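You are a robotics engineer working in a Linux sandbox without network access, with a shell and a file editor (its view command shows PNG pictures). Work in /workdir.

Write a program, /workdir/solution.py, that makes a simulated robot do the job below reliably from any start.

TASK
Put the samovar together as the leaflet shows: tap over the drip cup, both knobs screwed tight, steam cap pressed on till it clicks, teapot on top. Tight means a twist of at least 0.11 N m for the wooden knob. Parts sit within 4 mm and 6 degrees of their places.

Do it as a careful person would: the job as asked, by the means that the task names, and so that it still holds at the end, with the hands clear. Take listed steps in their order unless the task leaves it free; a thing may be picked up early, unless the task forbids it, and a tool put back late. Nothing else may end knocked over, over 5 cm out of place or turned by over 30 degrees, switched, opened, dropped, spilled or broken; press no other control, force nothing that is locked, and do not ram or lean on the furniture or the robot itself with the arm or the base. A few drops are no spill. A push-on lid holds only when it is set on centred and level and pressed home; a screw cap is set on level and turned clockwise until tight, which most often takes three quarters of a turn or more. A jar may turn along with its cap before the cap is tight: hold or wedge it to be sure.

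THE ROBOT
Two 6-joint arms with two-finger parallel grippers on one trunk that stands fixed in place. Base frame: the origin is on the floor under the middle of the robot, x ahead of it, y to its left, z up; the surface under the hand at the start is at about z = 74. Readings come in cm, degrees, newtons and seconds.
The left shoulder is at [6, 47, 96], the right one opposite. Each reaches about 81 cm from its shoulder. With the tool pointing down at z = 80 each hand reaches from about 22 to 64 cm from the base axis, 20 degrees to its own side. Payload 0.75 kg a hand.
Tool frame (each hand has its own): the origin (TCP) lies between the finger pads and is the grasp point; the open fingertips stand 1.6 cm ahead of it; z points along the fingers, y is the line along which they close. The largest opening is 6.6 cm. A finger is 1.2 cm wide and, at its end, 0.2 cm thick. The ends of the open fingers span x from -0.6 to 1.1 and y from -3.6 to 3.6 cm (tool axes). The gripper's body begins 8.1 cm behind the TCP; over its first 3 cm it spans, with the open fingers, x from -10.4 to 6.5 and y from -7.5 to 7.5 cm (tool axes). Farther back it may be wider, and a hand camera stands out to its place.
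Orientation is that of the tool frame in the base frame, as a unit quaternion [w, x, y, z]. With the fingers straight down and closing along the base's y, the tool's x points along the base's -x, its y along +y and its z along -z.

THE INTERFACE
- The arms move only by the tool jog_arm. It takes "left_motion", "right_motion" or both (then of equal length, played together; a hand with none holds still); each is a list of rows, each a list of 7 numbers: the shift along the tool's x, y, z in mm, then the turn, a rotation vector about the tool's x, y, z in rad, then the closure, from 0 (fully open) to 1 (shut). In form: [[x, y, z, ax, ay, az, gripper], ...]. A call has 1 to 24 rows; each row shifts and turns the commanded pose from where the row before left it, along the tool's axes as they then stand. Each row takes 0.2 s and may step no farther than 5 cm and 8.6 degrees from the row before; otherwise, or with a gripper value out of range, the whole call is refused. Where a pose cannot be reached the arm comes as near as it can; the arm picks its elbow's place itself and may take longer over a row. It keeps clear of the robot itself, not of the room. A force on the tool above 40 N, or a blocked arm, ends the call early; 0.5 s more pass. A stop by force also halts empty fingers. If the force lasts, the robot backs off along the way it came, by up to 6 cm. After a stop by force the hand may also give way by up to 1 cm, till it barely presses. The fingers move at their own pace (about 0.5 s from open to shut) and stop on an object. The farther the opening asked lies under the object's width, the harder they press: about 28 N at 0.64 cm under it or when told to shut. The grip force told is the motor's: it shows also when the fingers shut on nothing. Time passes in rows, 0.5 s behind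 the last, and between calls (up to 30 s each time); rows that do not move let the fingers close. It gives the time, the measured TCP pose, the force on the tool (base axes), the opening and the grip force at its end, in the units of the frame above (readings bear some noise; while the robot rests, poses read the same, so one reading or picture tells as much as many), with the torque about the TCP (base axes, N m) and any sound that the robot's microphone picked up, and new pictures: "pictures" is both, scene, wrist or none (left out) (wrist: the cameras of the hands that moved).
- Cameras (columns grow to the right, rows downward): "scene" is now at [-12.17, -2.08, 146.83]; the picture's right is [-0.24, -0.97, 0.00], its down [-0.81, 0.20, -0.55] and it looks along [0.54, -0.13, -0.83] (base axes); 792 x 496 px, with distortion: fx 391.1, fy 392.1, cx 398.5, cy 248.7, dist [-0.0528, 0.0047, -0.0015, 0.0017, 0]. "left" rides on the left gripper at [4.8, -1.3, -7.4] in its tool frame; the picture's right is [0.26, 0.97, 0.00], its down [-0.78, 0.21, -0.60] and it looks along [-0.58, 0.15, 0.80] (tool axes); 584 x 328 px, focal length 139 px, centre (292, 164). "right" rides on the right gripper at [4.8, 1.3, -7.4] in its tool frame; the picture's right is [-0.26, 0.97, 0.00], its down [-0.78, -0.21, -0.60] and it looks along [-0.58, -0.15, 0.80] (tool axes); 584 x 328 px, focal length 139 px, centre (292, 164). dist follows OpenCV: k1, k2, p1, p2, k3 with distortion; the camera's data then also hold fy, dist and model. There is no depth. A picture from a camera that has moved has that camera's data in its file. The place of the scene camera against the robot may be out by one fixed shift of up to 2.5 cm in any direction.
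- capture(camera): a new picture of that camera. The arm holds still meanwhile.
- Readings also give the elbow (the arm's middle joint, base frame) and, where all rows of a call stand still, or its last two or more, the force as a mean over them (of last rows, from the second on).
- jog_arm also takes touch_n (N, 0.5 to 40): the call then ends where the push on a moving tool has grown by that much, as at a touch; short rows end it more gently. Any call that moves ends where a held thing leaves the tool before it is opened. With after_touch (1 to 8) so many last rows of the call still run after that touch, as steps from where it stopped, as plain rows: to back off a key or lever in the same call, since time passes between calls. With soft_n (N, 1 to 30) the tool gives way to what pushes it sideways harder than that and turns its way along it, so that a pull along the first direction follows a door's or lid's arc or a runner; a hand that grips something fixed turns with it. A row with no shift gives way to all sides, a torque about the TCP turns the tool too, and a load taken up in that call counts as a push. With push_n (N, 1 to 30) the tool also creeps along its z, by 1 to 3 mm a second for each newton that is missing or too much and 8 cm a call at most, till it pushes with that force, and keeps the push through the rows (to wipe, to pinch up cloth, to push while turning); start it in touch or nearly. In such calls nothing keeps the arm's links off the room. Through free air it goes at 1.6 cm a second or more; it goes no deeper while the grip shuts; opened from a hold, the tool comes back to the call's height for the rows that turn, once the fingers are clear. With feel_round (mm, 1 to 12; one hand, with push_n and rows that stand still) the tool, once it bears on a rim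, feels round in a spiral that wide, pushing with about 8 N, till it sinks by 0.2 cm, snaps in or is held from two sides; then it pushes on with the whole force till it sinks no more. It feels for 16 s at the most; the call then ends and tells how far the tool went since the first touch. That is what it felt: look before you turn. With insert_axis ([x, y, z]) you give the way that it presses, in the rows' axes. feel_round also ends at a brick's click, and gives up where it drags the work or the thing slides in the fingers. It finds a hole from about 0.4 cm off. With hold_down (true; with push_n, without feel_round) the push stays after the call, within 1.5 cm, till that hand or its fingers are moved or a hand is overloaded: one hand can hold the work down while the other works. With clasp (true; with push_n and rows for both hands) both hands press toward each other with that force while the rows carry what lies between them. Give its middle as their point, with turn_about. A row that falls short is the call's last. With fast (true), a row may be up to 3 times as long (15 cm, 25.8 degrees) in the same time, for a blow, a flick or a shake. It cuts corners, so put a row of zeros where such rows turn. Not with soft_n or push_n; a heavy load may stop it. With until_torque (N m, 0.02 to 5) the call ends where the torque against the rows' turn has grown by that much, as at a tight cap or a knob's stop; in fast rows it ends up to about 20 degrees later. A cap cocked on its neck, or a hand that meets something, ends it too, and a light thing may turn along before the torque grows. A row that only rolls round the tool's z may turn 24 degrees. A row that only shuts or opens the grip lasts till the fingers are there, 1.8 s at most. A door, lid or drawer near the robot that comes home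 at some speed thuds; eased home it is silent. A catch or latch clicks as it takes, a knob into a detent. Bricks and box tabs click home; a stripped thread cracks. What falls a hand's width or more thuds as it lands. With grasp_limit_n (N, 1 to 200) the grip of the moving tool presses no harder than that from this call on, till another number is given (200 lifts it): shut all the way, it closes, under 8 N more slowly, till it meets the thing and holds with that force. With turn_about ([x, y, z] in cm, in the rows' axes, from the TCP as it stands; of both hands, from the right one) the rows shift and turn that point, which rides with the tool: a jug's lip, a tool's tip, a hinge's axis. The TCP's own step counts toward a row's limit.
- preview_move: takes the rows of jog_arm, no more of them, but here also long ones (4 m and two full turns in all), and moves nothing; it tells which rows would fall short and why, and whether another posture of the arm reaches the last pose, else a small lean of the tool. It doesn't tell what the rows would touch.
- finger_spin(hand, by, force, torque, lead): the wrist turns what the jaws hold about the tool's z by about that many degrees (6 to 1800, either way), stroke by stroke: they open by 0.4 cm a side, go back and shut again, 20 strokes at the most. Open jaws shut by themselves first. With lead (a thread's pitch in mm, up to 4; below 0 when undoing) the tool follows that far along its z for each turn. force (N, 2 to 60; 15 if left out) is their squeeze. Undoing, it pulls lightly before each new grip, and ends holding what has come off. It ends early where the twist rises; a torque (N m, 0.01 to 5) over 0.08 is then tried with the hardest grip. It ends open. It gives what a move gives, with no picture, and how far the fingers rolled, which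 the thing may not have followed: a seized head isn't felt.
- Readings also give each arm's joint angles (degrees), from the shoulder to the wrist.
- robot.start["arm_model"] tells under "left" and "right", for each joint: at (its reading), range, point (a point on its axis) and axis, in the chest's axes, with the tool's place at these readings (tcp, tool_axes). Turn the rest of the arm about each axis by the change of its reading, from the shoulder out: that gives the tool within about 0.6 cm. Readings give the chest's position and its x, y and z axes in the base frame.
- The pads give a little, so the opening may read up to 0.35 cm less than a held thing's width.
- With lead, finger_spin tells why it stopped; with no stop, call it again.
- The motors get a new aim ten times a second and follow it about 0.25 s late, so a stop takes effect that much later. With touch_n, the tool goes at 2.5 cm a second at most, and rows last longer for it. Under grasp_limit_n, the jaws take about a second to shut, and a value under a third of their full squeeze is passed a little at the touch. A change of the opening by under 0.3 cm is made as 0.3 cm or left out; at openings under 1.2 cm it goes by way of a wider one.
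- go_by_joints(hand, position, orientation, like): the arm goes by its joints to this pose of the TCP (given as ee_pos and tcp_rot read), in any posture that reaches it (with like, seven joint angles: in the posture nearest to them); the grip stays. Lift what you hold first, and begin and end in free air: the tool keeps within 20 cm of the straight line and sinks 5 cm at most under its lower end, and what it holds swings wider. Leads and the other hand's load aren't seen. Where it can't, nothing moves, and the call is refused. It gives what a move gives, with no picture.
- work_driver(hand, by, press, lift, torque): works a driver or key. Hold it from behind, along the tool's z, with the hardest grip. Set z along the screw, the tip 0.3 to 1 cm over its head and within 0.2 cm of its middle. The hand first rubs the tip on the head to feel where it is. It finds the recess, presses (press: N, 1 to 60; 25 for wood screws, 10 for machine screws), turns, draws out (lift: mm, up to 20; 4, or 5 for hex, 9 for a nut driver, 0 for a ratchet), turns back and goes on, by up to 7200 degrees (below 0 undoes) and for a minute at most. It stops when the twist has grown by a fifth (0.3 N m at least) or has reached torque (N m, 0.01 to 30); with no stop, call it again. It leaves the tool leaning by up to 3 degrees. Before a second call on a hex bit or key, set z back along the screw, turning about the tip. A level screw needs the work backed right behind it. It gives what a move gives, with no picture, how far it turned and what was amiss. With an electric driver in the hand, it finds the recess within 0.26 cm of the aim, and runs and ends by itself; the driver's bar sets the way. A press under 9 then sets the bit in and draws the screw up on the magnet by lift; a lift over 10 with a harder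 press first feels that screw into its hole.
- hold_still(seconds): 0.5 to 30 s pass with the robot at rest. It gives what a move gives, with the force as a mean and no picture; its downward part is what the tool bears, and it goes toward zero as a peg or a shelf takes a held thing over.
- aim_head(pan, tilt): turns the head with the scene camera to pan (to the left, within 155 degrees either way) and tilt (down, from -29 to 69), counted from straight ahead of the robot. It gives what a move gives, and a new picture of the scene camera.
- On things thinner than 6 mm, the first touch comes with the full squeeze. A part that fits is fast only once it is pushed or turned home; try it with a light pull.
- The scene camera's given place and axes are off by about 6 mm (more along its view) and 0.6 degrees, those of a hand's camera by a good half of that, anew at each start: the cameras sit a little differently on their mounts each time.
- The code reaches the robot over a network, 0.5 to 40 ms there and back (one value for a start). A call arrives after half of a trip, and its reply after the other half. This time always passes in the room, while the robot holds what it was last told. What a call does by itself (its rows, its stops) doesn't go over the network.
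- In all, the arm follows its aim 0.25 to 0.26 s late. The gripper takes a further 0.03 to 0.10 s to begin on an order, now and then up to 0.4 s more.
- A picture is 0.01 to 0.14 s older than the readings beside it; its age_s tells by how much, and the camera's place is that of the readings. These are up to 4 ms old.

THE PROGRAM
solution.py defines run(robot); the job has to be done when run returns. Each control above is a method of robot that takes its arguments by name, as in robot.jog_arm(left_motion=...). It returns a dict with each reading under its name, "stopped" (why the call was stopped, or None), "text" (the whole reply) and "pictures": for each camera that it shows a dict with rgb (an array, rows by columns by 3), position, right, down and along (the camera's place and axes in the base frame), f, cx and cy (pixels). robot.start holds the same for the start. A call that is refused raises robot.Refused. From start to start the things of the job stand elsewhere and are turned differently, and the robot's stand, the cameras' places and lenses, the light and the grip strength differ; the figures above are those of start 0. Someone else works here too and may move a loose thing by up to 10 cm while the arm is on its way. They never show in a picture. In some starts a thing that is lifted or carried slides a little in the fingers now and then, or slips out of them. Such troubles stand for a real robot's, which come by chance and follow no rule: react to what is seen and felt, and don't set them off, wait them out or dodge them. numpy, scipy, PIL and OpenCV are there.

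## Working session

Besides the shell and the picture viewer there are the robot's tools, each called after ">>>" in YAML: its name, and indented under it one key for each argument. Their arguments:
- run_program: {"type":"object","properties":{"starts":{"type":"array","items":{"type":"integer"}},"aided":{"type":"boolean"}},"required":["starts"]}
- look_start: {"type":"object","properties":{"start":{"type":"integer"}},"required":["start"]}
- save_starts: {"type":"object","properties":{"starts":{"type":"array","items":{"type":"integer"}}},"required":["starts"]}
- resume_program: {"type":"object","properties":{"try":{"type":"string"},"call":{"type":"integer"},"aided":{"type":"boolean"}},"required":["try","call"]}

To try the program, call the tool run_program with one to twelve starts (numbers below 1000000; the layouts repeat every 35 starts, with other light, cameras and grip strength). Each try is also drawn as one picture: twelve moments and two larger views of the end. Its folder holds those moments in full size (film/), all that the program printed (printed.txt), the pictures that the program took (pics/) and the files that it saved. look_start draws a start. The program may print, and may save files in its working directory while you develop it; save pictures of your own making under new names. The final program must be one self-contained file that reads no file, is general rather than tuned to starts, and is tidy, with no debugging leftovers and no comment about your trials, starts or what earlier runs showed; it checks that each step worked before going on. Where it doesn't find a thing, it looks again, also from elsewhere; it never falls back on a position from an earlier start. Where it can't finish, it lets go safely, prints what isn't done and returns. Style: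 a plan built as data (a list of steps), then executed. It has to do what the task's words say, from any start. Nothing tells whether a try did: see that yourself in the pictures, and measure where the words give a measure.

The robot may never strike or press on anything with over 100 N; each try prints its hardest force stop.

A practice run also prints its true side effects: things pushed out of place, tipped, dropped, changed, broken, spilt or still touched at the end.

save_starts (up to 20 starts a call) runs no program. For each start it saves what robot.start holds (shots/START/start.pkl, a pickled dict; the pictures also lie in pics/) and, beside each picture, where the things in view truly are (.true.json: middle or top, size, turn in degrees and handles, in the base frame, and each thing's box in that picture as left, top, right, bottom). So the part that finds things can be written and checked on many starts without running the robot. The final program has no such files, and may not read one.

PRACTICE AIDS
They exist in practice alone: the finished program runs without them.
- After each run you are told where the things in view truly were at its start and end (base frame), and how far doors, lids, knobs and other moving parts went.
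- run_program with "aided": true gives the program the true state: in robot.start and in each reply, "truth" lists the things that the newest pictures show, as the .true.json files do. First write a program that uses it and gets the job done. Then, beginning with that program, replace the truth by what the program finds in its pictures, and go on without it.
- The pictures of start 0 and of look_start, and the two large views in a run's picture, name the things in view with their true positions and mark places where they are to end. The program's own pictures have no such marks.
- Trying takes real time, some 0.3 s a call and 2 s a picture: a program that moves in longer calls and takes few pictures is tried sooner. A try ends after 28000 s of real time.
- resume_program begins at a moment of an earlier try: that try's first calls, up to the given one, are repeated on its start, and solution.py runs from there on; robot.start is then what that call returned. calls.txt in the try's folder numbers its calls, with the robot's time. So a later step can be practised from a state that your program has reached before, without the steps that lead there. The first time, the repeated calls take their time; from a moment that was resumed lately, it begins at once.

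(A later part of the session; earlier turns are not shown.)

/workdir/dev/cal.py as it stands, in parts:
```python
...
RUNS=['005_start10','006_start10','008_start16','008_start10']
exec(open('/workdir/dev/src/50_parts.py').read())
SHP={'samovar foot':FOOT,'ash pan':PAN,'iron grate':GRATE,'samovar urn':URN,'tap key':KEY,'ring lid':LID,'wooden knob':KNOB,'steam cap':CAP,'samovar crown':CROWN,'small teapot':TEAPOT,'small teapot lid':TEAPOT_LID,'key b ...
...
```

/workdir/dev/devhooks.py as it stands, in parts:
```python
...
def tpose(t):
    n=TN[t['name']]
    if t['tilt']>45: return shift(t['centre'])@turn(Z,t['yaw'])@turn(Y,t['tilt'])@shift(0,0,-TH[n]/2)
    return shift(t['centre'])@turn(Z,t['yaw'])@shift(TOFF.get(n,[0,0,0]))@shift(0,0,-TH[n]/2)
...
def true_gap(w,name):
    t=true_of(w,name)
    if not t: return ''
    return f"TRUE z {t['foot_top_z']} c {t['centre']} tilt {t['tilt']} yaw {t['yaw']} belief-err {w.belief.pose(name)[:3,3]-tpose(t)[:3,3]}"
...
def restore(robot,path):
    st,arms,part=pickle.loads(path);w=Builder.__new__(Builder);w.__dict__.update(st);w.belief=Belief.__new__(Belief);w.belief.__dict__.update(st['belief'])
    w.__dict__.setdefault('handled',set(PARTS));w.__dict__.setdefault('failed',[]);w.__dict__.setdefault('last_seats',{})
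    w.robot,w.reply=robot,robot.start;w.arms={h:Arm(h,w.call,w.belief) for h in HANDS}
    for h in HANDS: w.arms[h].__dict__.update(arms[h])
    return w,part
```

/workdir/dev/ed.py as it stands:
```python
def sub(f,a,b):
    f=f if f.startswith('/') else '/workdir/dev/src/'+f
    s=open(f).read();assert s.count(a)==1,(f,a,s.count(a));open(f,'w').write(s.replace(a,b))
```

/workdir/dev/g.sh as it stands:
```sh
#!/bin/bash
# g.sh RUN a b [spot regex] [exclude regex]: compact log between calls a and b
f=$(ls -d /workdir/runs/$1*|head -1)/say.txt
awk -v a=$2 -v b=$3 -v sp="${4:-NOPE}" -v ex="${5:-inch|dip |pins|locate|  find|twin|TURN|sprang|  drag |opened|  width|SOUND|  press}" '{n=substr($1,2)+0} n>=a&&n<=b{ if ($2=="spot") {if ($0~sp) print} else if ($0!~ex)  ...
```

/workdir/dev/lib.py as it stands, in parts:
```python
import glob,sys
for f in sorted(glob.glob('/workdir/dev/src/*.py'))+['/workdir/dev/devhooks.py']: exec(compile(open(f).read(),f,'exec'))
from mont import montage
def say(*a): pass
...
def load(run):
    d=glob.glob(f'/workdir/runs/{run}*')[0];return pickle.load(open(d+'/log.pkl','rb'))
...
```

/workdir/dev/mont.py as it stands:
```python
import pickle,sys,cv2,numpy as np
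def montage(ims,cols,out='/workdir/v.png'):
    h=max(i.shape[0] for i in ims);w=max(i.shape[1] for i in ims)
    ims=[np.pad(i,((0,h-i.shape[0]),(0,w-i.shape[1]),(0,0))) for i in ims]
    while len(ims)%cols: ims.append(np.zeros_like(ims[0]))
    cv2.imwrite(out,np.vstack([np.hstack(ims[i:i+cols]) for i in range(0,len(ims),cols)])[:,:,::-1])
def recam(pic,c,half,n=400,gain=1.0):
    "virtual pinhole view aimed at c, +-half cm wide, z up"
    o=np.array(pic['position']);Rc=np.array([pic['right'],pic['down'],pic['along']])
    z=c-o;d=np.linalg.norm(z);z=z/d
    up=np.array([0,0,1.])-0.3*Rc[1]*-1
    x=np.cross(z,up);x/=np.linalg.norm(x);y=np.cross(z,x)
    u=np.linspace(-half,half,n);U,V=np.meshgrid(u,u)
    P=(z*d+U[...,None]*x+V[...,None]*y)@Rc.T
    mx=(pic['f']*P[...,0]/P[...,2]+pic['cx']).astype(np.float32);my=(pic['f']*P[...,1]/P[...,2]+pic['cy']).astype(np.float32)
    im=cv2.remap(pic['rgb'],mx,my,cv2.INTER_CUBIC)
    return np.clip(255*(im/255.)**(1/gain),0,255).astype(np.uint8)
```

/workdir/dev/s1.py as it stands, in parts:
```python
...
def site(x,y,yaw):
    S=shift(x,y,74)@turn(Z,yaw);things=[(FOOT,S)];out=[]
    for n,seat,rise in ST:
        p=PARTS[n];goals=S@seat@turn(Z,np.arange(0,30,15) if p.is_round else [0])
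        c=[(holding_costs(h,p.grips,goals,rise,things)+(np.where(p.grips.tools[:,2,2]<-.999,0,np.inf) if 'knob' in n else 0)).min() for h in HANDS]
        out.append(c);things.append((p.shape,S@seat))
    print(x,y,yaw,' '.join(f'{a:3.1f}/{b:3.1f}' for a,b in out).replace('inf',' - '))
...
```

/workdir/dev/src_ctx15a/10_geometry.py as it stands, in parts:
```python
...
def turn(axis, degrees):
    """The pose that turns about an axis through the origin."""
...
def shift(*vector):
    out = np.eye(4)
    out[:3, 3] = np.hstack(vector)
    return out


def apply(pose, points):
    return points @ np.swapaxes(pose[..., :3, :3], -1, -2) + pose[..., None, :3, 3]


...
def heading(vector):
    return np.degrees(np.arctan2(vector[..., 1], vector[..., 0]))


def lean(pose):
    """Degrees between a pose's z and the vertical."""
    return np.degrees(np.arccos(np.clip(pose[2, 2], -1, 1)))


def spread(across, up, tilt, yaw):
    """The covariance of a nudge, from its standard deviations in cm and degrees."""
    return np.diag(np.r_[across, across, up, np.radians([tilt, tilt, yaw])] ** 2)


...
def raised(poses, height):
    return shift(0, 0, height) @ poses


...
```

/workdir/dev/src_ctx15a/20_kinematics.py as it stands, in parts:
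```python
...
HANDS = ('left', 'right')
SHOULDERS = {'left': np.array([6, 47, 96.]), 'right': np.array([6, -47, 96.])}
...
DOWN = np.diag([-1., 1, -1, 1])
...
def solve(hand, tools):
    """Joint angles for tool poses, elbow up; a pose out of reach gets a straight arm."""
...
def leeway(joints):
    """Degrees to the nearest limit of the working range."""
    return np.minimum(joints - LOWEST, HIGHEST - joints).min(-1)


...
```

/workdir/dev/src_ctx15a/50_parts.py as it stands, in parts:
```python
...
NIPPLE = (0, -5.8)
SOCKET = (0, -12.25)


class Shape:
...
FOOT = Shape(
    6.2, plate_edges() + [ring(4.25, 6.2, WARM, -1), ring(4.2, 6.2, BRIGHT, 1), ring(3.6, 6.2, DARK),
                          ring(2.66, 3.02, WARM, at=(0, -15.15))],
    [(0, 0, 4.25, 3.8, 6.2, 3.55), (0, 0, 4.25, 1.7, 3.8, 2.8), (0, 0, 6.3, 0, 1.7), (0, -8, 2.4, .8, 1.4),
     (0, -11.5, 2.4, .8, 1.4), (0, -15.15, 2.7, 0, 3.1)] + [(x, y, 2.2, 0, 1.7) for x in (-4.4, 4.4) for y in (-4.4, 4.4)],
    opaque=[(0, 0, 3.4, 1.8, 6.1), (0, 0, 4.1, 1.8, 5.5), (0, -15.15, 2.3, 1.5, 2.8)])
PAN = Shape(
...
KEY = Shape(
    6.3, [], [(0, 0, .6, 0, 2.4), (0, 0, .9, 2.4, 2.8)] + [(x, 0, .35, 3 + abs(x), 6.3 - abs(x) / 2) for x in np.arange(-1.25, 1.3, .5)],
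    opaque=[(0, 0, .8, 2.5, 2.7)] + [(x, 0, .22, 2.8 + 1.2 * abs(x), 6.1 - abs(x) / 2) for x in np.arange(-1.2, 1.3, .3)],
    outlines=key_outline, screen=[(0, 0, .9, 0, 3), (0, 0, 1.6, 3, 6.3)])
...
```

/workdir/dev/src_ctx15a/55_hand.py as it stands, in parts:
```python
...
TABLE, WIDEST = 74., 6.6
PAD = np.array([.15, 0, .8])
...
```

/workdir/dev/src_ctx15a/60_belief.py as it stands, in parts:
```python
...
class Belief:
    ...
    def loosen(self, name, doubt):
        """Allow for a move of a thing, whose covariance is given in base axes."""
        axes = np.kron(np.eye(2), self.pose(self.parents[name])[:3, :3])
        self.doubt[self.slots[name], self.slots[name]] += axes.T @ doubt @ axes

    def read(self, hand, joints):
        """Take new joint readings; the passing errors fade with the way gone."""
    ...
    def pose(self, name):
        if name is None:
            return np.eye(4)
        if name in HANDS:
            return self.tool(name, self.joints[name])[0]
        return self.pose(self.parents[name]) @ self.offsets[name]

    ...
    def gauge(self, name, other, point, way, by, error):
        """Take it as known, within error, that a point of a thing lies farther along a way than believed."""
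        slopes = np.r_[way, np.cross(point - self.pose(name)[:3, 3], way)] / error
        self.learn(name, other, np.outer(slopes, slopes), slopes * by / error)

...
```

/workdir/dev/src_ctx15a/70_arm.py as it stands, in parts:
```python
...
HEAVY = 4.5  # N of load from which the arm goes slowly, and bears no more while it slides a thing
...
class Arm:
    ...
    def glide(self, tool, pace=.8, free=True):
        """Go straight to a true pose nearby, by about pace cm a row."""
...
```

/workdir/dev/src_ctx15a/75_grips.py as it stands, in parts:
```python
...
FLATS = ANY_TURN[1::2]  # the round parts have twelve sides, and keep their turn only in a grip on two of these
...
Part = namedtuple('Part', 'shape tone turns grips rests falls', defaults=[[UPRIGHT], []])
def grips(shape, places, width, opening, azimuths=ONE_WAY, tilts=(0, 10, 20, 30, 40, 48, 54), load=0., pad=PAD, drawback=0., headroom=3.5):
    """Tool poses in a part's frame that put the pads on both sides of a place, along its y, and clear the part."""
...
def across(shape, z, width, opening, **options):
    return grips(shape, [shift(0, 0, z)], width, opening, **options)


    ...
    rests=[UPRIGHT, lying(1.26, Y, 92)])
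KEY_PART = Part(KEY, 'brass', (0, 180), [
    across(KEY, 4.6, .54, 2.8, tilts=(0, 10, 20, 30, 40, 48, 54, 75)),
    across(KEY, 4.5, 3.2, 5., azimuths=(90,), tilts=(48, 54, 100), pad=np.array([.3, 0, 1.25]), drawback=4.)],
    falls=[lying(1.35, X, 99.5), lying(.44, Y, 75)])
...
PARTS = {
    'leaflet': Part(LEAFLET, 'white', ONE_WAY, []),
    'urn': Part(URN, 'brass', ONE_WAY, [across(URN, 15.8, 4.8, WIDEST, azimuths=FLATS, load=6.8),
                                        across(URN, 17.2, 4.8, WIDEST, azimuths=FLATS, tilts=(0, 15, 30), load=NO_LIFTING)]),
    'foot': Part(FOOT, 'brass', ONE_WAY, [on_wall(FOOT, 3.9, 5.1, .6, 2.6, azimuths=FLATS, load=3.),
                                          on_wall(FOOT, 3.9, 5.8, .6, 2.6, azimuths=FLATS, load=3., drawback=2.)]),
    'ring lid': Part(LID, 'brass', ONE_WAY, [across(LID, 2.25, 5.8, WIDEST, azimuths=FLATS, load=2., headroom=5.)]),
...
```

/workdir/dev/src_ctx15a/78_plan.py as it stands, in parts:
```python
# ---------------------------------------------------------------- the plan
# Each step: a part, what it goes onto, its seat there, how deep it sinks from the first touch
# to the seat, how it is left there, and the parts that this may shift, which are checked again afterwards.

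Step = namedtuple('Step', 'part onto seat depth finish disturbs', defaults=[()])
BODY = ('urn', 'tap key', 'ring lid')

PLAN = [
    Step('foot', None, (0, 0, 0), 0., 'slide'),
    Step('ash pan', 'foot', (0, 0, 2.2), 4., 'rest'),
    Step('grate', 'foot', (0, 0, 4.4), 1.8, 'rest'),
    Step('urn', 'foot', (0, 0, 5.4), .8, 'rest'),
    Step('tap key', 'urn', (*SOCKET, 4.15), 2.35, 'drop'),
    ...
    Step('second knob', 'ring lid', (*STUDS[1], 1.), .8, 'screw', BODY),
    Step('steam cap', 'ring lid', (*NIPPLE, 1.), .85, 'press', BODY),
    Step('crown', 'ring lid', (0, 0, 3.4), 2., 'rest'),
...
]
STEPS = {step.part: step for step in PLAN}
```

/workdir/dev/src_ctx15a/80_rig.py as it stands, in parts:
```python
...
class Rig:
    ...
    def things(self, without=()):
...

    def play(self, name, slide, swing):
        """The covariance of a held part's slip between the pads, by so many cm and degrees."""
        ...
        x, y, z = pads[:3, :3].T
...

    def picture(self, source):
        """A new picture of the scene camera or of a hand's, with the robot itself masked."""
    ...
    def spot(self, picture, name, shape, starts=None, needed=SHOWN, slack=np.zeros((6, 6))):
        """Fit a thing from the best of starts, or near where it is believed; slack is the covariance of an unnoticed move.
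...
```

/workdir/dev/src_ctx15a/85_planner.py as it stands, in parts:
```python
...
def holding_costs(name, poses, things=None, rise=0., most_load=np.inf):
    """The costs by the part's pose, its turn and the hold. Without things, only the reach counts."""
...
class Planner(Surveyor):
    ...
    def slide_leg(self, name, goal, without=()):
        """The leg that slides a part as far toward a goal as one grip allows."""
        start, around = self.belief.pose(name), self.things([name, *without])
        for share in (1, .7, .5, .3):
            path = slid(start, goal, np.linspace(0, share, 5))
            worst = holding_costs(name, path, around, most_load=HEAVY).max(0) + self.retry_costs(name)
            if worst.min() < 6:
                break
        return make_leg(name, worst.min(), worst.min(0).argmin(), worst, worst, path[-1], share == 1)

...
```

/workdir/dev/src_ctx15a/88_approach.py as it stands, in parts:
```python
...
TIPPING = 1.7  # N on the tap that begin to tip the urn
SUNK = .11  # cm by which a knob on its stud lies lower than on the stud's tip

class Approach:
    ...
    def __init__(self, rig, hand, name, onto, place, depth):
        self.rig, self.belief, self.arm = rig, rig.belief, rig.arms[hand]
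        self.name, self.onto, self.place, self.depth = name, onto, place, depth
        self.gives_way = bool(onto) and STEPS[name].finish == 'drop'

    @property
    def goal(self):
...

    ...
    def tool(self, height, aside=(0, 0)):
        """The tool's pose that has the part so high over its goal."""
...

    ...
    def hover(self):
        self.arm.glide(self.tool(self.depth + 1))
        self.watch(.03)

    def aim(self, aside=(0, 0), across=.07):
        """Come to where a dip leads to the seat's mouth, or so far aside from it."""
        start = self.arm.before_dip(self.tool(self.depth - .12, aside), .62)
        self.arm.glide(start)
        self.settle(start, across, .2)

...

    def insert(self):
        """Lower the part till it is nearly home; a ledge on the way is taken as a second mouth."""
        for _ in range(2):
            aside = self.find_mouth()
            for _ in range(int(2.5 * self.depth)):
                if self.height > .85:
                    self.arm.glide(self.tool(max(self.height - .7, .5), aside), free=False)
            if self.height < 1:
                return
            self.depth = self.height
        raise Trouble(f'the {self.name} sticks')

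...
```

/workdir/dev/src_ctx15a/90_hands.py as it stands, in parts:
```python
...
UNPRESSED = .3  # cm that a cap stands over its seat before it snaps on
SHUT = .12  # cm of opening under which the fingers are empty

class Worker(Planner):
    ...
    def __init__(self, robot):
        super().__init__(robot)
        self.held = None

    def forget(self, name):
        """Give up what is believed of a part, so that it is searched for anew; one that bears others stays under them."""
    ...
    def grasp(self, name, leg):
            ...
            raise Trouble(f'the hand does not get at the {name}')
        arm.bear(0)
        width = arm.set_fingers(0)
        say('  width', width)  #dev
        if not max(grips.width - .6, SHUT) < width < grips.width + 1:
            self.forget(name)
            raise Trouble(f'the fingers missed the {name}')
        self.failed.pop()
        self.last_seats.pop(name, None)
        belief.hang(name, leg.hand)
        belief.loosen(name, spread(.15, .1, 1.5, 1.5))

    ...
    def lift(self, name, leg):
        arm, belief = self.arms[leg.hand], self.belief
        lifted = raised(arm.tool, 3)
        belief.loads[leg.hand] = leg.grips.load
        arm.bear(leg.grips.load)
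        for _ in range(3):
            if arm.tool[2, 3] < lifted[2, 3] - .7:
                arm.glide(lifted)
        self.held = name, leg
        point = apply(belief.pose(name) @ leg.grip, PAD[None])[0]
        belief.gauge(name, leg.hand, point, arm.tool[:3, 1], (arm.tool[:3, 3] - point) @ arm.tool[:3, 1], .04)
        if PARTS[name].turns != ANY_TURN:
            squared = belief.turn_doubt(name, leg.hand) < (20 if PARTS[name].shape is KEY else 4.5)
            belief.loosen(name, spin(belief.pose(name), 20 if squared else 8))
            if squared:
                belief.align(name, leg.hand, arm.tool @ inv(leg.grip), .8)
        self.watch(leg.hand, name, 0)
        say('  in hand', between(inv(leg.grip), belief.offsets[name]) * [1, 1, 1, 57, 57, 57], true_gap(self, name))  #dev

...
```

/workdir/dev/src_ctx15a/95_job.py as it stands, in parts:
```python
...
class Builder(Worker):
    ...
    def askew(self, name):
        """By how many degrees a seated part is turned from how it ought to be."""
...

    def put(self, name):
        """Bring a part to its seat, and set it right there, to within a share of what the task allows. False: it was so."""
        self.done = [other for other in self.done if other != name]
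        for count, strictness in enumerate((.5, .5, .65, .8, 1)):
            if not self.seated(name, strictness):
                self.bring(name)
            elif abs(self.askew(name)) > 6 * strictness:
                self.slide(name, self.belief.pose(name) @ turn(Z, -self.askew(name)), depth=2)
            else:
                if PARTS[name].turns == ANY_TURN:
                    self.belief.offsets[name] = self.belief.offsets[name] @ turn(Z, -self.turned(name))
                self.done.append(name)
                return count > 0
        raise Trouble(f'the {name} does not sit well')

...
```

View /workdir/v1.png

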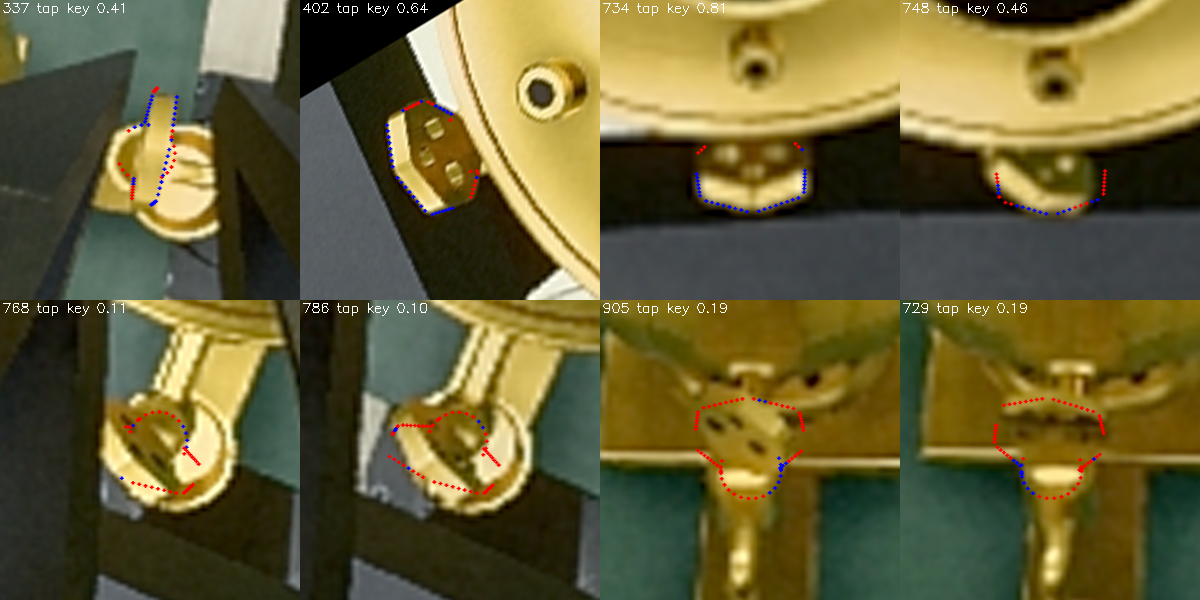

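View /workdir/v.png

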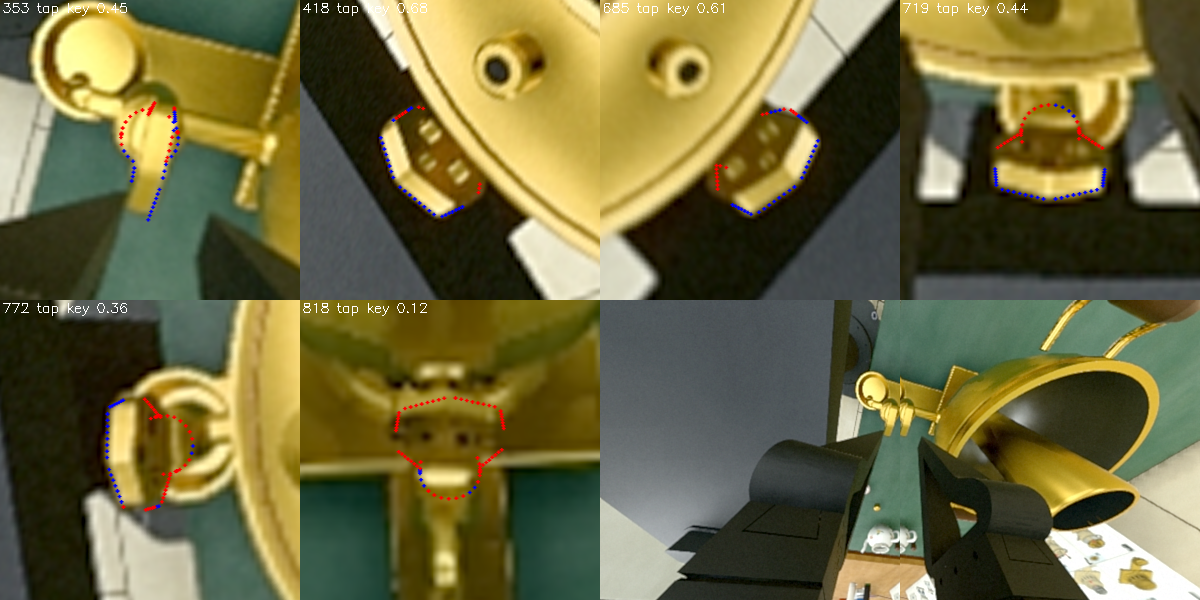

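```bash
cd /workdir/dev; cat > kq.py <<'E'
# can the key be regripped with the cap on?  urn shares in the key's hover views
exec(open('lib.py').read())
import re
class R:
    start={}
for d in sorted(glob.glob('/workdir/runs/043*')+glob.glob('/workdir/runs/040*')+glob.glob('/workdir/runs/039*')+glob.glob('/workdir/runs/038*')):
    txt=open(d+'/say.txt').read()
    m=re.findall(r'\[(\d+)\] STEP crown',txt)
    if not m: continue
    w,_=restore(R,open(f'{d}/ck{m[0]}.pkl','rb').read());out=[]
    for op in (2.8,3.4,3.8):
        PARTS['tap key'].grips[0]=PARTS['tap key'].grips[0]._replace(opening=op)
        leg=w.slide_leg('tap key',w.belief.pose('tap key'))
        out.append(f'{leg.cost:.1f} {leg.hand[0]} w{leg.grips.width} t{180-lean(leg.goal@leg.grip):.0f}')
    a=int(re.findall(r'\[(\d+)\] STEP tap key',txt)[0]);b=int(re.findall(r'\[(\d+)\] STEP ring lid',txt)[0])
    sh=[s for n,dd,s in re.findall(r'\[(\d+)\] +spot urn +\w+ +d(\d+) sh(\S+)',txt) if a<int(n)<=b and int(dd)<32]
    print(d[-12:],w.belief.pose('urn')[:2,3].round(),*out,sep=' | ',end=' | ');print(*sh[-4:])
E
python3 kq.py; W=200 ./g.sh 043_start230 0 2000 "NOPE" "inch|dip |pins|locate|  find|twin|TURN|sprang|SOUND|  press|turn |settled|poke|sunk|  drag |opened|width" | head -60
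```

```text
038_start171 | [30.  8.] | 1.9 l w0.54 t0 | 3.0 l w0.54 t40 | 3.9 l w0.54 t54 | 0.50 0.46 0.64
038_start176 | [38.  2.] | 1.4 l w0.54 t0 | 2.0 l w0.54 t0 | 5.4 r w3.2 t48 | 0.46 0.48 0.53
038_start182 | [37.  2.] | 1.9 r w0.54 t0 | 4.2 l w0.54 t40 | 5.4 l w3.2 t48 | 0.48 0.53 0.56
038_start183 | [39. 10.] | 1.8 l w0.54 t10 | 2.5 l w0.54 t10 | inf l w0.54 t75 | 0.40 0.51 0.61
038_start184 | [38.  1.] | 1.7 l w0.54 t0 | 2.5 r w0.54 t0 | 5.4 r w3.2 t48 | 0.47 0.44 0.52
038_start185 | [37.  1.] | 1.7 l w0.54 t0 | 3.3 l w0.54 t40 | 5.4 r w3.2 t48 | 0.44 0.46 0.46
038_start186 | [38.  0.] | 1.6 r w0.54 t0 | 2.4 r w0.54 t0 | 5.4 l w3.2 t48 | 0.48 0.46 0.51
038_start194 | [36.  6.] | 1.6 l w0.54 t0 | 2.5 l w0.54 t0 | 3.7 l w0.54 t54 | 0.58 0.51 0.46 0.50
038_start196 | [34.  6.] | 2.0 l w0.54 t0 | 3.2 l w0.54 t40 | inf l w0.54 t75 | 0.48 0.46 0.55
038_start197 | [38.  2.] | 1.6 l w0.54 t1 | 2.4 l w0.54 t1 | 5.4 r w3.2 t49 | 0.41 0.51 0.49 0.54
038_start198 | [38.  0.] | 1.4 r w0.54 t0 | 2.1 r w0.54 t0 | 3.5 l w0.54 t40 | 0.46 0.48 0.53
039_start199 | [28.  4.] | 2.0 l w0.54 t20 | 3.1 l w0.54 t40 | 3.8 l w0.54 t54 | 0.66 0.55 0.61
039_start200 | [38.  2.] | 1.5 l w0.54 t0 | 2.3 l w0.54 t0 | 5.4 r w3.2 t48 | 0.43 0.47 0.50
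039_start201 | [36.  4.] | 1.6 l w0.54 t0 | 2.5 l w0.54 t0 | 5.5 l w3.2 t48 | 0.48 0.51 0.50
039_start202 | [37.  1.] | 1.4 r w0.54 t0 | 2.2 r w0.54 t0 | 4.4 r w0.54 t54 | 0.50 0.42 0.56
039_start203 | [35.  2.] | 1.5 l w0.54 t0 | 2.3 l w0.54 t0 | 3.9 l w0.54 t54 | 0.51 0.52 0.55
039_start204 | [35.  2.] | 2.3 l w0.54 t10 | 3.8 r w0.54 t54 | inf l w0.54 t75 | 0.55 0.60 0.65
039_start205 | [38.  4.] | 1.7 l w0.54 t0 | 2.7 l w0.54 t20 | 3.6 l w0.54 t54 | 0.62 0.44 0.43 0.49
039_start206 | [30.  7.] | 2.1 l w0.54 t20 | 3.2 l w0.54 t40 | inf l w0.54 t75 | 0.45 0.42 0.60
039_start207 | [36.  4.] | 1.9 r w0.54 t0 | 3.6 r w0.54 t40 | 5.1 r w3.2 t48 | 0.46 0.51 0.30 0.55
039_start208 | [40. 12.] | 1.8 l w0.54 t10 | 3.2 l w0.54 t40 | inf l w0.54 t75 | 0.43 0.46 0.50
039_start209 | [36.  2.] | 1.6 l w0.54 t0 | 2.4 l w0.54 t0 | 5.5 l w3.2 t48 | 0.49 0.51 0.46
039_start210 | [37.  1.] | 1.8 r w0.54 t0 | 4.5 r w0.54 t54 | 5.4 l w3.2 t48 | 0.45 0.45 0.52
040_start211 | [39.  1.] | 1.7 l w0.54 t10 | 2.6 l w0.54 t10 | 4.0 l w0.54 t54 | 0.48 0.52 0.45
040_start212 | [37.  0.] | 1.8 r w0.54 t0 | 3.5 l w0.54 t40 | 5.4 l w3.2 t48 | 0.57 0.56 0.56
040_start213 | [37. -1.] | 1.6 l w0.54 t10 | 2.5 l w0.54 t10 | 5.4 l w3.2 t48 | 0.48 0.46 0.53
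040_start214 | [30.  6.] | 1.7 r w0.54 t0 | 2.5 r w0.54 t0 | 3.6 r w0.54 t54 | 0.49 0.48 0.53
040_start215 | [38. -1.] | 1.5 l w0.54 t0 | 2.2 l w0.54 t0 | 5.4 l w3.2 t48 | 0.58 0.56 0.52 0.58
040_start216 | [38.  1.] | 1.5 l w0.54 t1 | 2.3 l w0.54 t1 | 4.5 l w0.54 t54 | 0.62 0.58 0.59
040_start217 | [36.  2.] | 1.5 r w0.54 t0 | 2.2 l w0.54 t10 | 5.4 l w3.2 t48 | 0.45 0.49 0.53
040_start218 | [39. 12.] | 1.7 l w0.54 t0 | 2.5 l w0.54 t0 | 4.1 l w0.54 t54 | 0.46 0.46 0.51
040_start219 | [38.  1.] | 1.5 l w0.54 t0 | 2.3 r w0.54 t0 | 5.4 r w3.2 t48 | 0.48 0.42 0.51
040_start221 | [37.  0.] | 1.4 l w0.54 t0 | 2.1 l w0.54 t0 | 3.7 l w0.54 t40 | 0.51 0.48 0.52
040_start222 | [37.  4.] | 1.5 l w0.54 t0 | 2.3 l w0.54 t0 | 4.2 l w0.54 t54 | 0.44 0.62 0.55
043_start223 | [39.  2.] | 1.6 l w0.54 t1 | 2.4 l w0.54 t10 | 5.4 l w3.2 t48 | 0.47 0.46 0.56 0.72
043_start224 | [37. 10.] | 1.7 l w0.54 t0 | 2.5 l w0.54 t0 | 4.9 r w0.54 t54 | 0.47 0.47 0.51 0.50
043_start225 | [30.  6.] | 1.7 l w0.54 t10 | 2.5 l w0.54 t10 | 4.1 r w0.54 t54 | 0.55 0.54 0.51
043_start226 | [37.  4.] | 1.4 l w0.54 t0 | 2.0 l w0.54 t0 | 5.5 r w3.2 t48 | 0.69 0.73 0.81 0.62
043_start227 | [37.  1.] | 1.4 l w0.54 t0 | 2.0 l w0.54 t0 | 3.5 r w0.54 t40 | 0.48 0.48 0.53
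043_start228 | [38.  0.] | 1.7 l w0.54 t0 | 2.7 r w0.54 t20 | 5.4 l w3.2 t48 | 0.49 0.47 0.54
043_start229 | [36.  6.] | 1.5 l w0.54 t10 | 2.3 l w0.54 t0 | 3.2 l w0.54 t40 | 0.54 0.54 0.58
043_start231 | [31.  9.] | 1.7 r w0.54 t0 | 2.7 l w0.54 t20 | 3.7 r w0.54 t54 | 0.48 0.49 0.54
043_start232 | [38.  2.] | 1.6 r w0.54 t0 | 2.4 r w0.54 t0 | 5.4 l w3.2 t48 | 0.33 0.49 0.44 0.55
043_start233 | [38. -0.] | 1.6 l w0.54 t10 | 2.4 l w0.54 t10 | 5.4 r w3.2 t48 | 0.48 0.47 0.53
043_start234 | [27.  8.] | 2.0 r w0.54 t20 | 3.5 l w0.54 t54 | inf l w0.54 t75 | 0.63 0.60 0.62
[3] STEP foot t 4.6
[17] LEG first knob right cost 9.9 False [40. -15. 75.] -> [41. -53. 74.] yaw 101 lean 0 tilt 55
[24] pick first knob right miss [0.01 0. 0.09 -0. -0. -0.] [30.91 62.85 52.13 24.7 95.19 33.11] T c [41.1, -15.2, 75.2] tilt 92 yaw -10.0 be [0.3 -0.44 -0.01]
[29] in hand [-0.01 0.01 -0.05 0.01 -0.18 0.18] T c [41.1, -15.2, 78.1] tilt 93 yaw -12.0 be [0.33 -0.43 -0.12]
[29] safe way True
[38] down [0.28 -0.09 0.18 0.1 -0.46 0.03]
[42] placed first knob [0.41 -0.13 0. 0. -0.02 -0.32] T c [41.0, -52.8, 75.8] tilt 0 yaw -79.0 be [0.11 0.08 0.]
[42] LEG second knob left cost 8.5 False [35. 12. 75.] -> [47. 46. 74.] yaw -112 lean 0 tilt 55
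[53] pick second knob left miss [-0.04 -0.04 -0.03 -0. 0. -0.] [-31.17 45.57 88.59 -40.01 66.5 -49.15] T c [35.7, 13.8, 75.2] tilt 92 yaw 40.0 be [0.21 -0.26 0.]
[58] in hand [0. -0.01 0.1 0.3 0.05 -0.06] T c [35.7, 13.8, 78.2] tilt 93 yaw 27.0 be [0.37 -0.61 -0.13]
[58] safe way True
[68] down [-0.1 0.04 0.07 -0.14 0.27 0.08]
[72] placed second knob [-0.16 0.06 0. -0. 0.02 0.11] T c [46.3, 46.7, 75.8] tilt 0 yaw 70.0 be [0.43 -0.31 0.]
[72] LEG steam cap left cost 6.4 False [42. 12. 74.] -> [55. 35. 74.] yaw -60 lean 0 tilt 0
[82] pick steam cap left miss [-0.02 -0.1 0. -0.01 -0. -0.] [-43.38 44.36 80.49 -0.91 57.01 135.3] T c [41.6, 12.5, 75.0] tilt 0 yaw -104.0 be [0.24 -0.48 0.05]
[87] in hand [0. 0. -0.08 -0.31 0.26 0.15] T c [41.7, 12.6, 78.1] tilt 1 yaw -104.0 be [0.24 -0.57 -0.1]
[87] safe way True
[99] down [0.14 -0.02 -0.03 -0.23 -0.33 0.07]
[103] placed steam cap [0.13 -0.01 -0. 0. -0. 0.07] T c [55.0, 35.4, 75.0] tilt 0 yaw -164.0 be [0.57 -0.43 0.05]
[103] LEG teapot lid right cost 7.0 False [36. -9. 74.] -> [56. -37. 74.] yaw 54 lean 0 tilt 0
[113] pick teapot lid right miss [0.08 0.02 -0.08 0. -0. 0.] [51.2 40.35 85.15 1.12 55.55 -131.67] T c [36.0, -9.0, 75.6] tilt 0 yaw -177.0 be [0.26 -0.22 0.1]
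[118] in hand [0.05 -0.01 0.04 0.34 0.42 -0.01] T c [35.9, -9.1, 78.4] tilt 0 yaw -177.0 be [0.3 -0.27 0.06]
[118] safe way True
[130] down [0.1 0.02 0.2 -0.05 -0.28 -0.05]
[134] placed teapot lid [0.04 -0. 0.01 0. -0. -0.07] T c [56.0, -36.8, 75.6] tilt 0 yaw -123.0 be [0.07 -0.16 0.06]
[134] SLIDE foot right cost 1.1 True [60.52 -2.74 74.] yaw -92 -> [40. 2. 74.] yaw -108 tilt 40
[140] VANISHED foot
[140] TROUBLE the foot has moved
[142] STEP foot t 300.4
[142] SLIDE urn left cost 0.5 True [66.25 20.28 74.] yaw 180 -> [58.25 24.28 74.] yaw 180 tilt 30
[157] pick urn left miss [0.05 -0.02 -0.17 -0. 0. -0.] [-24.7 46.86 51.03 5.17 54.16 -12.97] T c [65.9, 24.4, 82.9] tilt 0 yaw -180.0 be [0.36 -0.38 0.]
[168] dragged [0.34 -0.51 0. -0.07 0. -0.35] T c [58.2, 28.0, 82.9] tilt 0 yaw -180.0 be [0.39 -0.42 -0.]
[168] LEG urn left cost 12.8 False [59. 24. 74.] -> [48. 20. 74.] yaw -122 lean 0 tilt 40
[174] pick urn left miss [0.03 0.1 -0.06 0.01 -0. -0.] [-16.77 26.95 91.12 -37.79 32.5 54.02] T c [58.2, 28.0, 82.9] tilt 0 yaw -180.0 be [0.4 -0.42 -0.]
[179] in hand [0.09 -0.02 -0.01 0.06 -0.04 -0.06] T c [58.6, 28.0, 86.0] tilt 1 yaw 180.0 be [0.49 -0.26 -0.06]
[179] safe way True
[188] down [-0.04 -0.23 0.01 -0.17 -0. -0.32]
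[192] placed urn [-0.06 -0.17 0. 0.06 -0.01 -0.37] T c [44.1, 22.1, 82.9] tilt 0 yaw -122.0 be [0.28 -0.34 0.]
[192] TROUBLE no room to take hold of the foot
[196] STEP foot t 403.0
[196] TROUBLE no room to take hold of the foot
[197] STEP foot t 414.8
[197] TROUBLE no room to take hold of the foot
[197] STEP foot t 414.8
[197] TROUBLE no room to take hold of the foot
[198] STEP foot t 414.8
[198] TROUBLE no room to take hold of the foot
[198] STEP foot t 414.8
[198] TROUBLE no room to take hold of the foot
[198] STEP foot t 414.8
[198] TROUBLE no room to take hold of the foot
[199] STEP foot t 414.8
[199] TROUBLE no room to take hold of the foot
[199] STEP foot t 414.8
[199] TROUBLE no room to take hold of the foot
```

```bash
cd /workdir/dev; cat src/20_kinematics.py | head -70; cat > fq.py <<'E'
exec(open('lib.py').read())
class R:
    start={}
w,_=restore(R,open('/workdir/runs/043_start230/ck197.pkl','rb').read())
P=w.belief.pose('foot');print(P[:3,3],heading(P[:3,0]),w.site[:3,3],heading(w.site[:3,0]))
print(holding_costs('foot',P[None],most_load=HEAVY).min(),holding_costs('foot',P[None],w.things(['foot']),most_load=HEAVY).min())
for n in w.known: print(n,w.belief.pose(n)[:3,3].round())
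print(w.table.round())
for t in (30,40,48,54,60,70,80):
    for z in (79,):
        best=0
        for r in np.arange(60,85,.5):
            T=shift(6+r,47,z)@turn(Y,-t)@DOWN@shift(-PAD)
            for TT in (T,T@turn(Z,180)):
                j=solve('left',np.array([TT,raised(TT,4.6)]))
                if leeway(j).min()>3: best=r
        print(t,z,best)
print(sorted({round(180-lean(t)) for g in PARTS['foot'].grips for t in g.tools}))
import json
for s in range(35):
    T=json.load(open(glob.glob(f'/workdir/shots/{s}/pics/*scene.true.json')[0]))
    T=T if isinstance(T,list) else T['things']
    for t in T:
        if t['name']=='samovar foot':
            p=tpose(t);print(s,p[:2,3].round(),t['yaw'],round(min(norm(p[:2,3]-SHOULDERS[h][:2]) for h in HANDS)),end='; ')
E
python3 fq.py
```

```text
# ---------------------------------------------------------------- kinematics
# Joint angles are in degrees, counted alike for both arms.

HANDS = ('left', 'right')
SHOULDERS = {'left': np.array([6, 47, 96.]), 'right': np.array([6, -47, 96.])}
READING_SIGNS = {'left': np.array([-1, 1, 1, -1, 1, -1]), 'right': np.ones(6)}
JOINT_AXES = np.array([Z, Y, Y, Z, Y, Z])
UPPER_ARM, FOREARM, HAND_LENGTH = np.array([5.955, 0, 30]), 30, 19.97
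LINKS = [shift(0, 0, 0), shift(0, 0, 0), shift(UPPER_ARM), shift(0, 0, FOREARM), shift(0, 0, 0), shift(0, 0, 0)]
LOWEST, HIGHEST = np.array([-100, -70, 22, -100, 12, -165]), np.array([100, 71.5, 165, 100, 122, 165])
END_STOPS = np.array([[-175, -104, 0, -175, -105, -175], [175, 70, 175, 175, 126, 175]])
JOINT_SWEEP = np.array([.9, .9, .7, .3, .35, .15])  # cm of the hand for a degree
DOWN = np.diag([-1., 1, -1, 1])


def chain(hand, joints):
    """The frames of the six joints and of the tool."""
    frames = [shift(SHOULDERS[hand])]
    for k, (link, axis) in enumerate(zip(LINKS, JOINT_AXES)):
        frames.append(frames[-1] @ link @ turn(axis, joints[..., k]))
    return frames[1:] + [frames[-1] @ shift(0, 0, HAND_LENGTH)]


def jacobian(frames):
    """The tool's nudge for one degree of each joint."""
    axes = np.array([frame[:3, :3] @ axis for frame, axis in zip(frames, JOINT_AXES)])
    levers = frames[-1][:3, 3] - np.array([frame[:3, 3] for frame in frames[:6]])
    return np.radians(np.hstack([np.cross(axes, levers), axes]).T)


def solve(hand, tools):
    """Joint angles for tool poses, elbow up; a pose out of reach gets a straight arm."""
    wrist = tools[..., :3, 3] - HAND_LENGTH * tools[..., :3, 2] - SHOULDERS[hand]
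    upper, crook = norm(UPPER_ARM), np.arctan2(UPPER_ARM[0], UPPER_ARM[2])
    bend = np.arccos(np.clip(((wrist ** 2).sum(-1) - upper ** 2 - FOREARM ** 2) / (2 * upper * FOREARM), -1, 1))
    pitch = (np.arctan2(norm(wrist[..., :2], axis=-1), wrist[..., 2]) - crook
             - np.arctan2(FOREARM * np.sin(bend), upper + FOREARM * np.cos(bend)))
    waist, shoulder, elbow = heading(wrist), np.degrees(pitch), np.degrees(bend + crook)
    rest = turn(Y, -shoulder - elbow) @ turn(Z, -waist) @ tools
    return np.stack([waist, shoulder, elbow, heading(rest[..., :2, 2]), np.degrees(np.arccos(np.clip(rest[..., 2, 2], -1, 1))),
                     heading(rest[..., 2, :2] * [-1, 1])], -1)


def torques(hand, joints, load):
    """What the arm's weight and a load (N) at the tool put on each joint, in N m."""
    frames = chain(hand, joints)
    weights = [(2, 8.85), (3, 7.65), (6, 2.45 + load)]
    return np.stack([sum(weight * np.cross(frames[at][..., :3, 3] - frames[k][..., :3, 3], frames[k][..., :3, :3] @ axis)[..., 2]
                         for at, weight in weights if at > k) for k, axis in enumerate(JOINT_AXES)], -1) / 100


def leeway(joints):
    """Degrees to the nearest limit of the working range."""
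    return np.minimum(joints - LOWEST, HIGHEST - joints).min(-1)


def read_pose(reply, hand):
    pose = shift(reply[hand + '_ee_pos'])
    pose[:3, :3] = Rotation.from_quat(np.roll(reply[hand + '_tcp_rot'], -1)).as_matrix()
    return pose


def read_joints(reply, hand):
    """The joint readings, made finer by the tool's pose, which is told with more digits."""
    joints = np.delete(reply[hand + '_joint angles'], 2) * READING_SIGNS[hand]
    frames, weights = chain(hand, joints), np.array([200, 200, 200, 1500, 1500, 1500])
    slopes = jacobian(frames) * weights[:, None]
    miss = between(frames[-1], read_pose(reply, hand)) * weights
    return joints + np.linalg.solve(slopes.T @ slopes + 900 * np.eye(6), slopes.T @ miss)
[64.91  0.84 74.  ] -92.40630800922855 [39.  0. 74.] -92.40630800922855
4.221503602800723 6.124760813235685
leaflet [ 80. -36.  74.]
urn [48. 20. 74.]
foot [65.  1. 74.]
ring lid [ 60. -22.  74.]
teapot [ 46. -42.  74.]
crown [ 59. -49.  74.]
key block [40. 36. 74.]
grate [ 46. -23.  74.]
teapot lid [ 56. -37.  74.]
ash pan [ 36. -24.  74.]
tap key [55. 44. 74.]
first knob [ 41. -53.  74.]
second knob [47. 46. 74.]
steam cap [56. 35. 74.]
[[101.  48.]
 [100.  62.]
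 [ 96.  63.]
 [ 83.  64.]
 [ 51.  64.]
 [ 32.  64.]
 [ 32.  63.]
 [ 31.  49.]
 [ 31.  19.]
 [ 31. -60.]
 [ 31. -62.]
 [ 32. -63.]
 [ 38. -63.]
 [ 73. -63.]
 [ 80. -62.]
 [100. -17.]]
30 79 70.0
40 79 72.5
48 79 74.0
54 79 75.0
60 79 0
70 79 0
80 79 0
[0, 10, 20, 30, 40, 48, 54]
0 [49. -4.] -94.0 61; 1 [62.  7.] -105.0 69; 2 [55. -2.] -88.0 67; 3 [52. -5.] -112.0 63; 4 [64. 14.] -77.0 67; 5 [52.  2.] -85.0 65; 6 [55.  3.] -103.0 66; 7 [47.  3.] -82.0 60; 8 [59. 11.] 123.0 64; 9 [63. 12.] -89.0 67; 10 [53.  6.] -96.0 62; 11 [49. -4.] -90.0 61; 12 [52.  2.] -92.0 64; 13 [59.  1.] -90.0 70; 14 [44. 11.] -90.0 52; 15 [52. -7.] 96.0 61; 16 [51.  5.] -91.0 61; 17 [55.  5.] -82.0 64; 18 [49. -3.] -86.0 62; 19 [59. 13.] -85.0 63; 20 [60. -3.] -93.0 70; 21 [49. 12.] -98.0 55; 22 [52.  1.] -76.0 65; 23 [ 55. -10.] -91.0 61; 24 [55. 22.] 63.0 55; 25 [49.  6.] -90.0 59; 26 [48.  8.] -95.0 57; 27 [55. 11.] -89.0 61; 28 [59.  3.] -121.0 69; 29 [47.  2.] 91.0 61; 30 [55.  1.] -99.0 67; 31 [65. 17.] 85.0 67; 32 [44.  2.] 12.0 59; 33 [50.  4.] 99.0 61; 34 [47. 10.] -95.0 55; 
```

```bash
cd /workdir/dev; cat ky.py; python3 ky.py 040 043 2>&1 | cut -c1-200 | tail -40; cat ed.py; cat main.py; cat build.sh
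```

```text
exec(open('lib.py').read())
import re
f=lambda s:np.array(s.replace(',',' ').split(),float)
rows=[]
for d in sorted(glob.glob('/workdir/runs/'+sys.argv[1]+'_start*')):
    try: S=open(d+'/say.txt').read()
    except: continue
    for m in re.finditer(r'\[(\d+)\] LEG tap key (left|right)[^\n]*True[^\n]*tilt (\d+)(.*?)(?=LEG |\Z)',S,re.S):
        body=m[4].split(' width ')[-1].split(' down ')[0];w=body[:4]
        if 'poke' not in body: continue
        first=body.split('poke')[0];o=[]
        for s in re.finditer(r'\[(\d+)\] +spot tap key +(ok|BAD) +d\d+ sh(\S+) n(\d+)\S+ sur(\S+) \[(.*?)\]',first):
            if s[2]=='ok': o.append(f'{s[3]}/{s[4]}:{norm(f(s[6])):.2f}')
            else: o.append('-')
        u=re.findall(r'spot urn +ok.*?true-fit \[(.*?)\] yaw (\S+)',first);k=re.findall(r'settled.*tilt (\d+).*belief-err \[(.*?)\]',first)
        e=(f(k[-1][1])+f(u[-1][0]))[:2] if u and k else np.zeros(2)
        F=re.findall(r'dip \S+ \S+ F (\S+)',first)
        rows.append((norm(e),f"{d[-12:-9]} {d[-3:]} {m[2][0]}{m[3]} w{w.strip()} err {norm(e):.2f} t{k[-1][0] if k else ''} pokes {body.count('poke')} {' '.join(o)} F {' '.join('%.0f'%float(x) for x in F)}"))
for r in sorted(rows)[-32:]: print(r[1].replace('0.','.'))
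print(len(rows),np.median([r[0] for r in rows]))
040 217 l0 w.48 err .01 t0 pokes 1 .46/50:.13 - - - - F -1 0 0 -0 -1
040 222 l10 w.51 err .02 t3 pokes 1 .78/21:.13 - - .49/20:.11 F 0 -1 0 -0 0 -0
040 216 l10 w.49 err .03 t1 pokes 1 .65/51:.10 .54/50:.13 - - F 0 1 1 -1 0 1 0
040 211 l0 w.49 err .09 t0 pokes 1 - - - - - - F -0 -0 -0 0 -0 0
040 213 l0 w.48 err .10 t2 pokes 1 .50/49:.15 - - - - F -0 0 -0 -0 -0
040 221 l0 w.5 err .11 t1 pokes 1 - - - - - - F 0 0 -1 -0 -0
040 218 l0 w.49 err .15 t1 pokes 1 - - .48/47:.05 - - F 0 -0 -1 -1 -0 -1
040 215 l48 w3.1 err .16 t2 pokes 1 .48/63:.11 - - - - F -0 0 0 0 0
040 212 l10 w.51 err .16 t1 pokes 1 .68/55:.15 .51/59:.19 - - F 1 1 0 1 1 1 0
040 214 l0 w.48 err .19 t1 pokes 1 - - .56/51:.19 - - F 1 1 -1 -0 1 -0
040 219 l0 w.49 err .25 t2 pokes 1 .50/52:.12 - - - - F 1 -1 0 1 -0
040 215 l0 w.5 err .45 t4 pokes 1 - - - - .46/34:.52 F -0 0 2 3 3 3 3 3
12 0.13238699214138652
def sub(f,a,b):
    f=f if f.startswith('/') else '/workdir/dev/src/'+f
    s=open(f).read();assert s.count(a)==1,(f,a,s.count(a));open(f,'w').write(s.replace(a,b))
_run=run
def run(robot):
    try:
        if globals().get('CK'):
            w,part=restore(robot,CK)
            for step in PLAN[list(STEPS).index(part):list(STEPS).index(globals().get('LAST','teapot lid'))+1]:
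                if not w.attempt(step): break
            w.withdraw()
        else:
            if globals().get('LAST'): del PLAN[list(STEPS).index(LAST)+1:]
            _run(robot)
    except Exception as e:
        say(traceback.format_exc());print('ERR',repr(e))
    dump()
#!/bin/bash
# dev build: all modules + hooks + optional experiment file
cd /workdir/dev
{ for f in src/*.py; do cat $f; echo; echo; done; cat devhooks.py; [ -n "$1" ] && cat "$@"; } > /workdir/solution.py
python3 -c "import ast;ast.parse(open('/workdir/solution.py').read())"
```

```bash
cd /workdir/dev; cat > e_.py <<'E'
from ed import sub
sub('75_grips.py',"""azimuths=FLATS, load=3., drawback=2.)]),""","""azimuths=FLATS, load=3., drawback=2.),
                                          grips(FOOT, shift(CUP, 2.5) @ turn(Z, FLATS), 5.2, WIDEST, load=1., drawback=5.5)]),""")
sub('50_parts.py',"SOCKET = (0, -12.25)\n","SOCKET = (0, -12.25)\nCUP = (0, -15.15)\n")
sub('50_parts.py',"at=(0, -15.15))]","at=CUP)]")
sub('50_parts.py',"(0, -15.15, 2.7, 0, 3.1)","(*CUP, 2.7, 0, 3.1)")
sub('50_parts.py',"(0, -15.15, 2.3, 1.5, 2.8)","(*CUP, 2.3, 1.5, 2.8)")
sub('85_planner.py',"for share in (1, .7, .5, .3):","for share in (1, .7, .5, .3, .2):")
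sub('78_plan.py',"BODY = ('urn', 'tap key', 'ring lid')","BODY = ('urn', 'ring lid')")
sub('78_plan.py',"'press', BODY),","'press', (*BODY, 'tap key')),")
sub('75_grips.py',"""KEY_PART = Part(KEY, 'brass', (0, 180), [
    across(KEY, 4.6, .54, 2.8, tilts=(0, 10, 20, 30, 40, 48, 54, 75)),
    across(""","""KEY_BY_FACES = across(KEY, 4.6, .54, 3., tilts=(0, 10, 20, 30, 40, 48, 54, 75))
KEY_PART = Part(KEY, 'brass', (0, 180), [
    KEY_BY_FACES, across(""")
sub('90_hands.py',"""        self.held = None

    def forget""","""        self.held, self.shaken = None, set()

    def forget""")
sub('90_hands.py',"""        self.last_seats.pop(name, None)
""","""        self.last_seats.pop(name, None)
        self.shaken = FREE_TO_SPIN - {name}
""")
sub('90_hands.py',"""SHUT = .12 ""","""FREE_TO_SPIN = {'tap key'}  # what may turn unseen in its seat while other parts are handled
SHUT = .12 """)
sub('90_hands.py',"""        point = apply(belief.pose(name) @ leg.grip, PAD[None])[0]
        belief.gauge(name, leg.hand, point, arm.tool[:3, 1], (arm.tool[:3, 3] - point) @ arm.tool[:3, 1], .04)
""","""        midway = [leg.grip @ shift(PAD)] + [np.eye(4)] * (leg.grips is KEY_BY_FACES)
        for place in midway:
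            point = (belief.pose(name) @ place)[:3, 3]
            belief.gauge(name, leg.hand, point, arm.tool[:3, 1], (arm.tool[:3, 3] - point) @ arm.tool[:3, 1], .04)
""")
sub('95_job.py',"elif abs(self.askew(name)) > 6 * strictness:","elif abs(self.askew(name)) > 6 * strictness or name in self.shaken:")
sub('88_approach.py',"""        self.gives_way = bool(onto) and STEPS[name].finish == 'drop'
""","""        self.gives_way = bool(onto) and STEPS[name].finish == 'drop'
        self.run_up = 1.2 if self.gives_way else .5
""")
sub('88_approach.py',"self.arm.glide(self.tool(self.depth + 1))","self.arm.glide(self.tool(self.depth + self.run_up + .5))")
sub('88_approach.py',"self.tool(self.depth - .12, aside), .62)","self.tool(self.depth - .12, aside), self.run_up + .12)")
sub('88_approach.py','''    def insert(self):
        """Lower the part till it is nearly home; a ledge on the way is taken as a second mouth."""
        for _ in range(2):''','''    def upset(self):
        """Whether the seat has gone down under the part, so that what bears it no longer shows where it stood."""
        share = self.rig.spot(self.rig.picture(self.arm.hand), self.onto, PARTS[self.onto].shape)
        say('  upset?', share, true_gap(self.rig, self.onto))  #dev
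        return share is not None and share < UNSEEN

    def insert(self):
        """Lower the part till it is nearly home; a ledge on the way is taken as a second mouth."""
        for _ in range(3):''')
sub('88_approach.py','''            if self.height < 1:
                return
            self.depth = self.height
''','''            if self.gives_way and self.upset():
                self.arm.glide(self.tool(self.depth + self.run_up, aside), pace=.15, free=False)
                self.belief.loosen(self.onto, spread(.15, .02, .2, 6))
                self.belief.loosen(self.name, self.rig.play(self.name, .3, 3))
            elif self.height < 1:
                return
            else:
                self.depth = self.height
''')
sub('88_approach.py',"SUNK = .11","UNSEEN = .28  # the share of its marks under which the urn is taken to be tipped\nSUNK = .11")
sub('/workdir/dev/devhooks.py',"w.__dict__.setdefault('last_seats',{})","w.__dict__.setdefault('last_seats',{});w.__dict__.setdefault('shaken',set())")
E
python3 e_.py; grep -h "STEP" ../runs/043_start22[368]/say.txt ../runs/040_start215/say.txt ../runs/039_start207/say.txt ../runs/043_start234/say.txt| grep -E "tap key|steam|crown" | tr '\n' ' '; ./ck2.sh "043_start223:295:tap key" "043_start226:748:steam cap" "043_start228:685:steam cap" "043_start230:196:ash pan"; ./build.sh main.py last.py
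```

```text
[295] STEP tap key t 529.1 [340] STEP tap key t 598.5 [847] STEP steam cap t 1313.5 [907] STEP crown t 1409.3 [273] STEP tap key t 457.7 [289] STEP tap key t 485.3 [748] STEP steam cap t 1126.7 [814] STEP crown t 1232.0 [316] STEP tap key t 550.6 [685] STEP steam cap t 1063.6 [740] STEP crown t 1144.1 [373] STEP tap key t 669.3 [435] STEP tap key t 761.9 [842] STEP steam cap t 1328.4 [907] STEP crown t 1419.6 [406] STEP tap key t 730.0 [423] STEP tap key t 756.3 [946] STEP steam cap t 1440.2 [993] STEP crown t 1502.3 [301] STEP tap key t 536.2 [721] STEP steam cap t 1117.3 [776] STEP crown t 1194.3 
```

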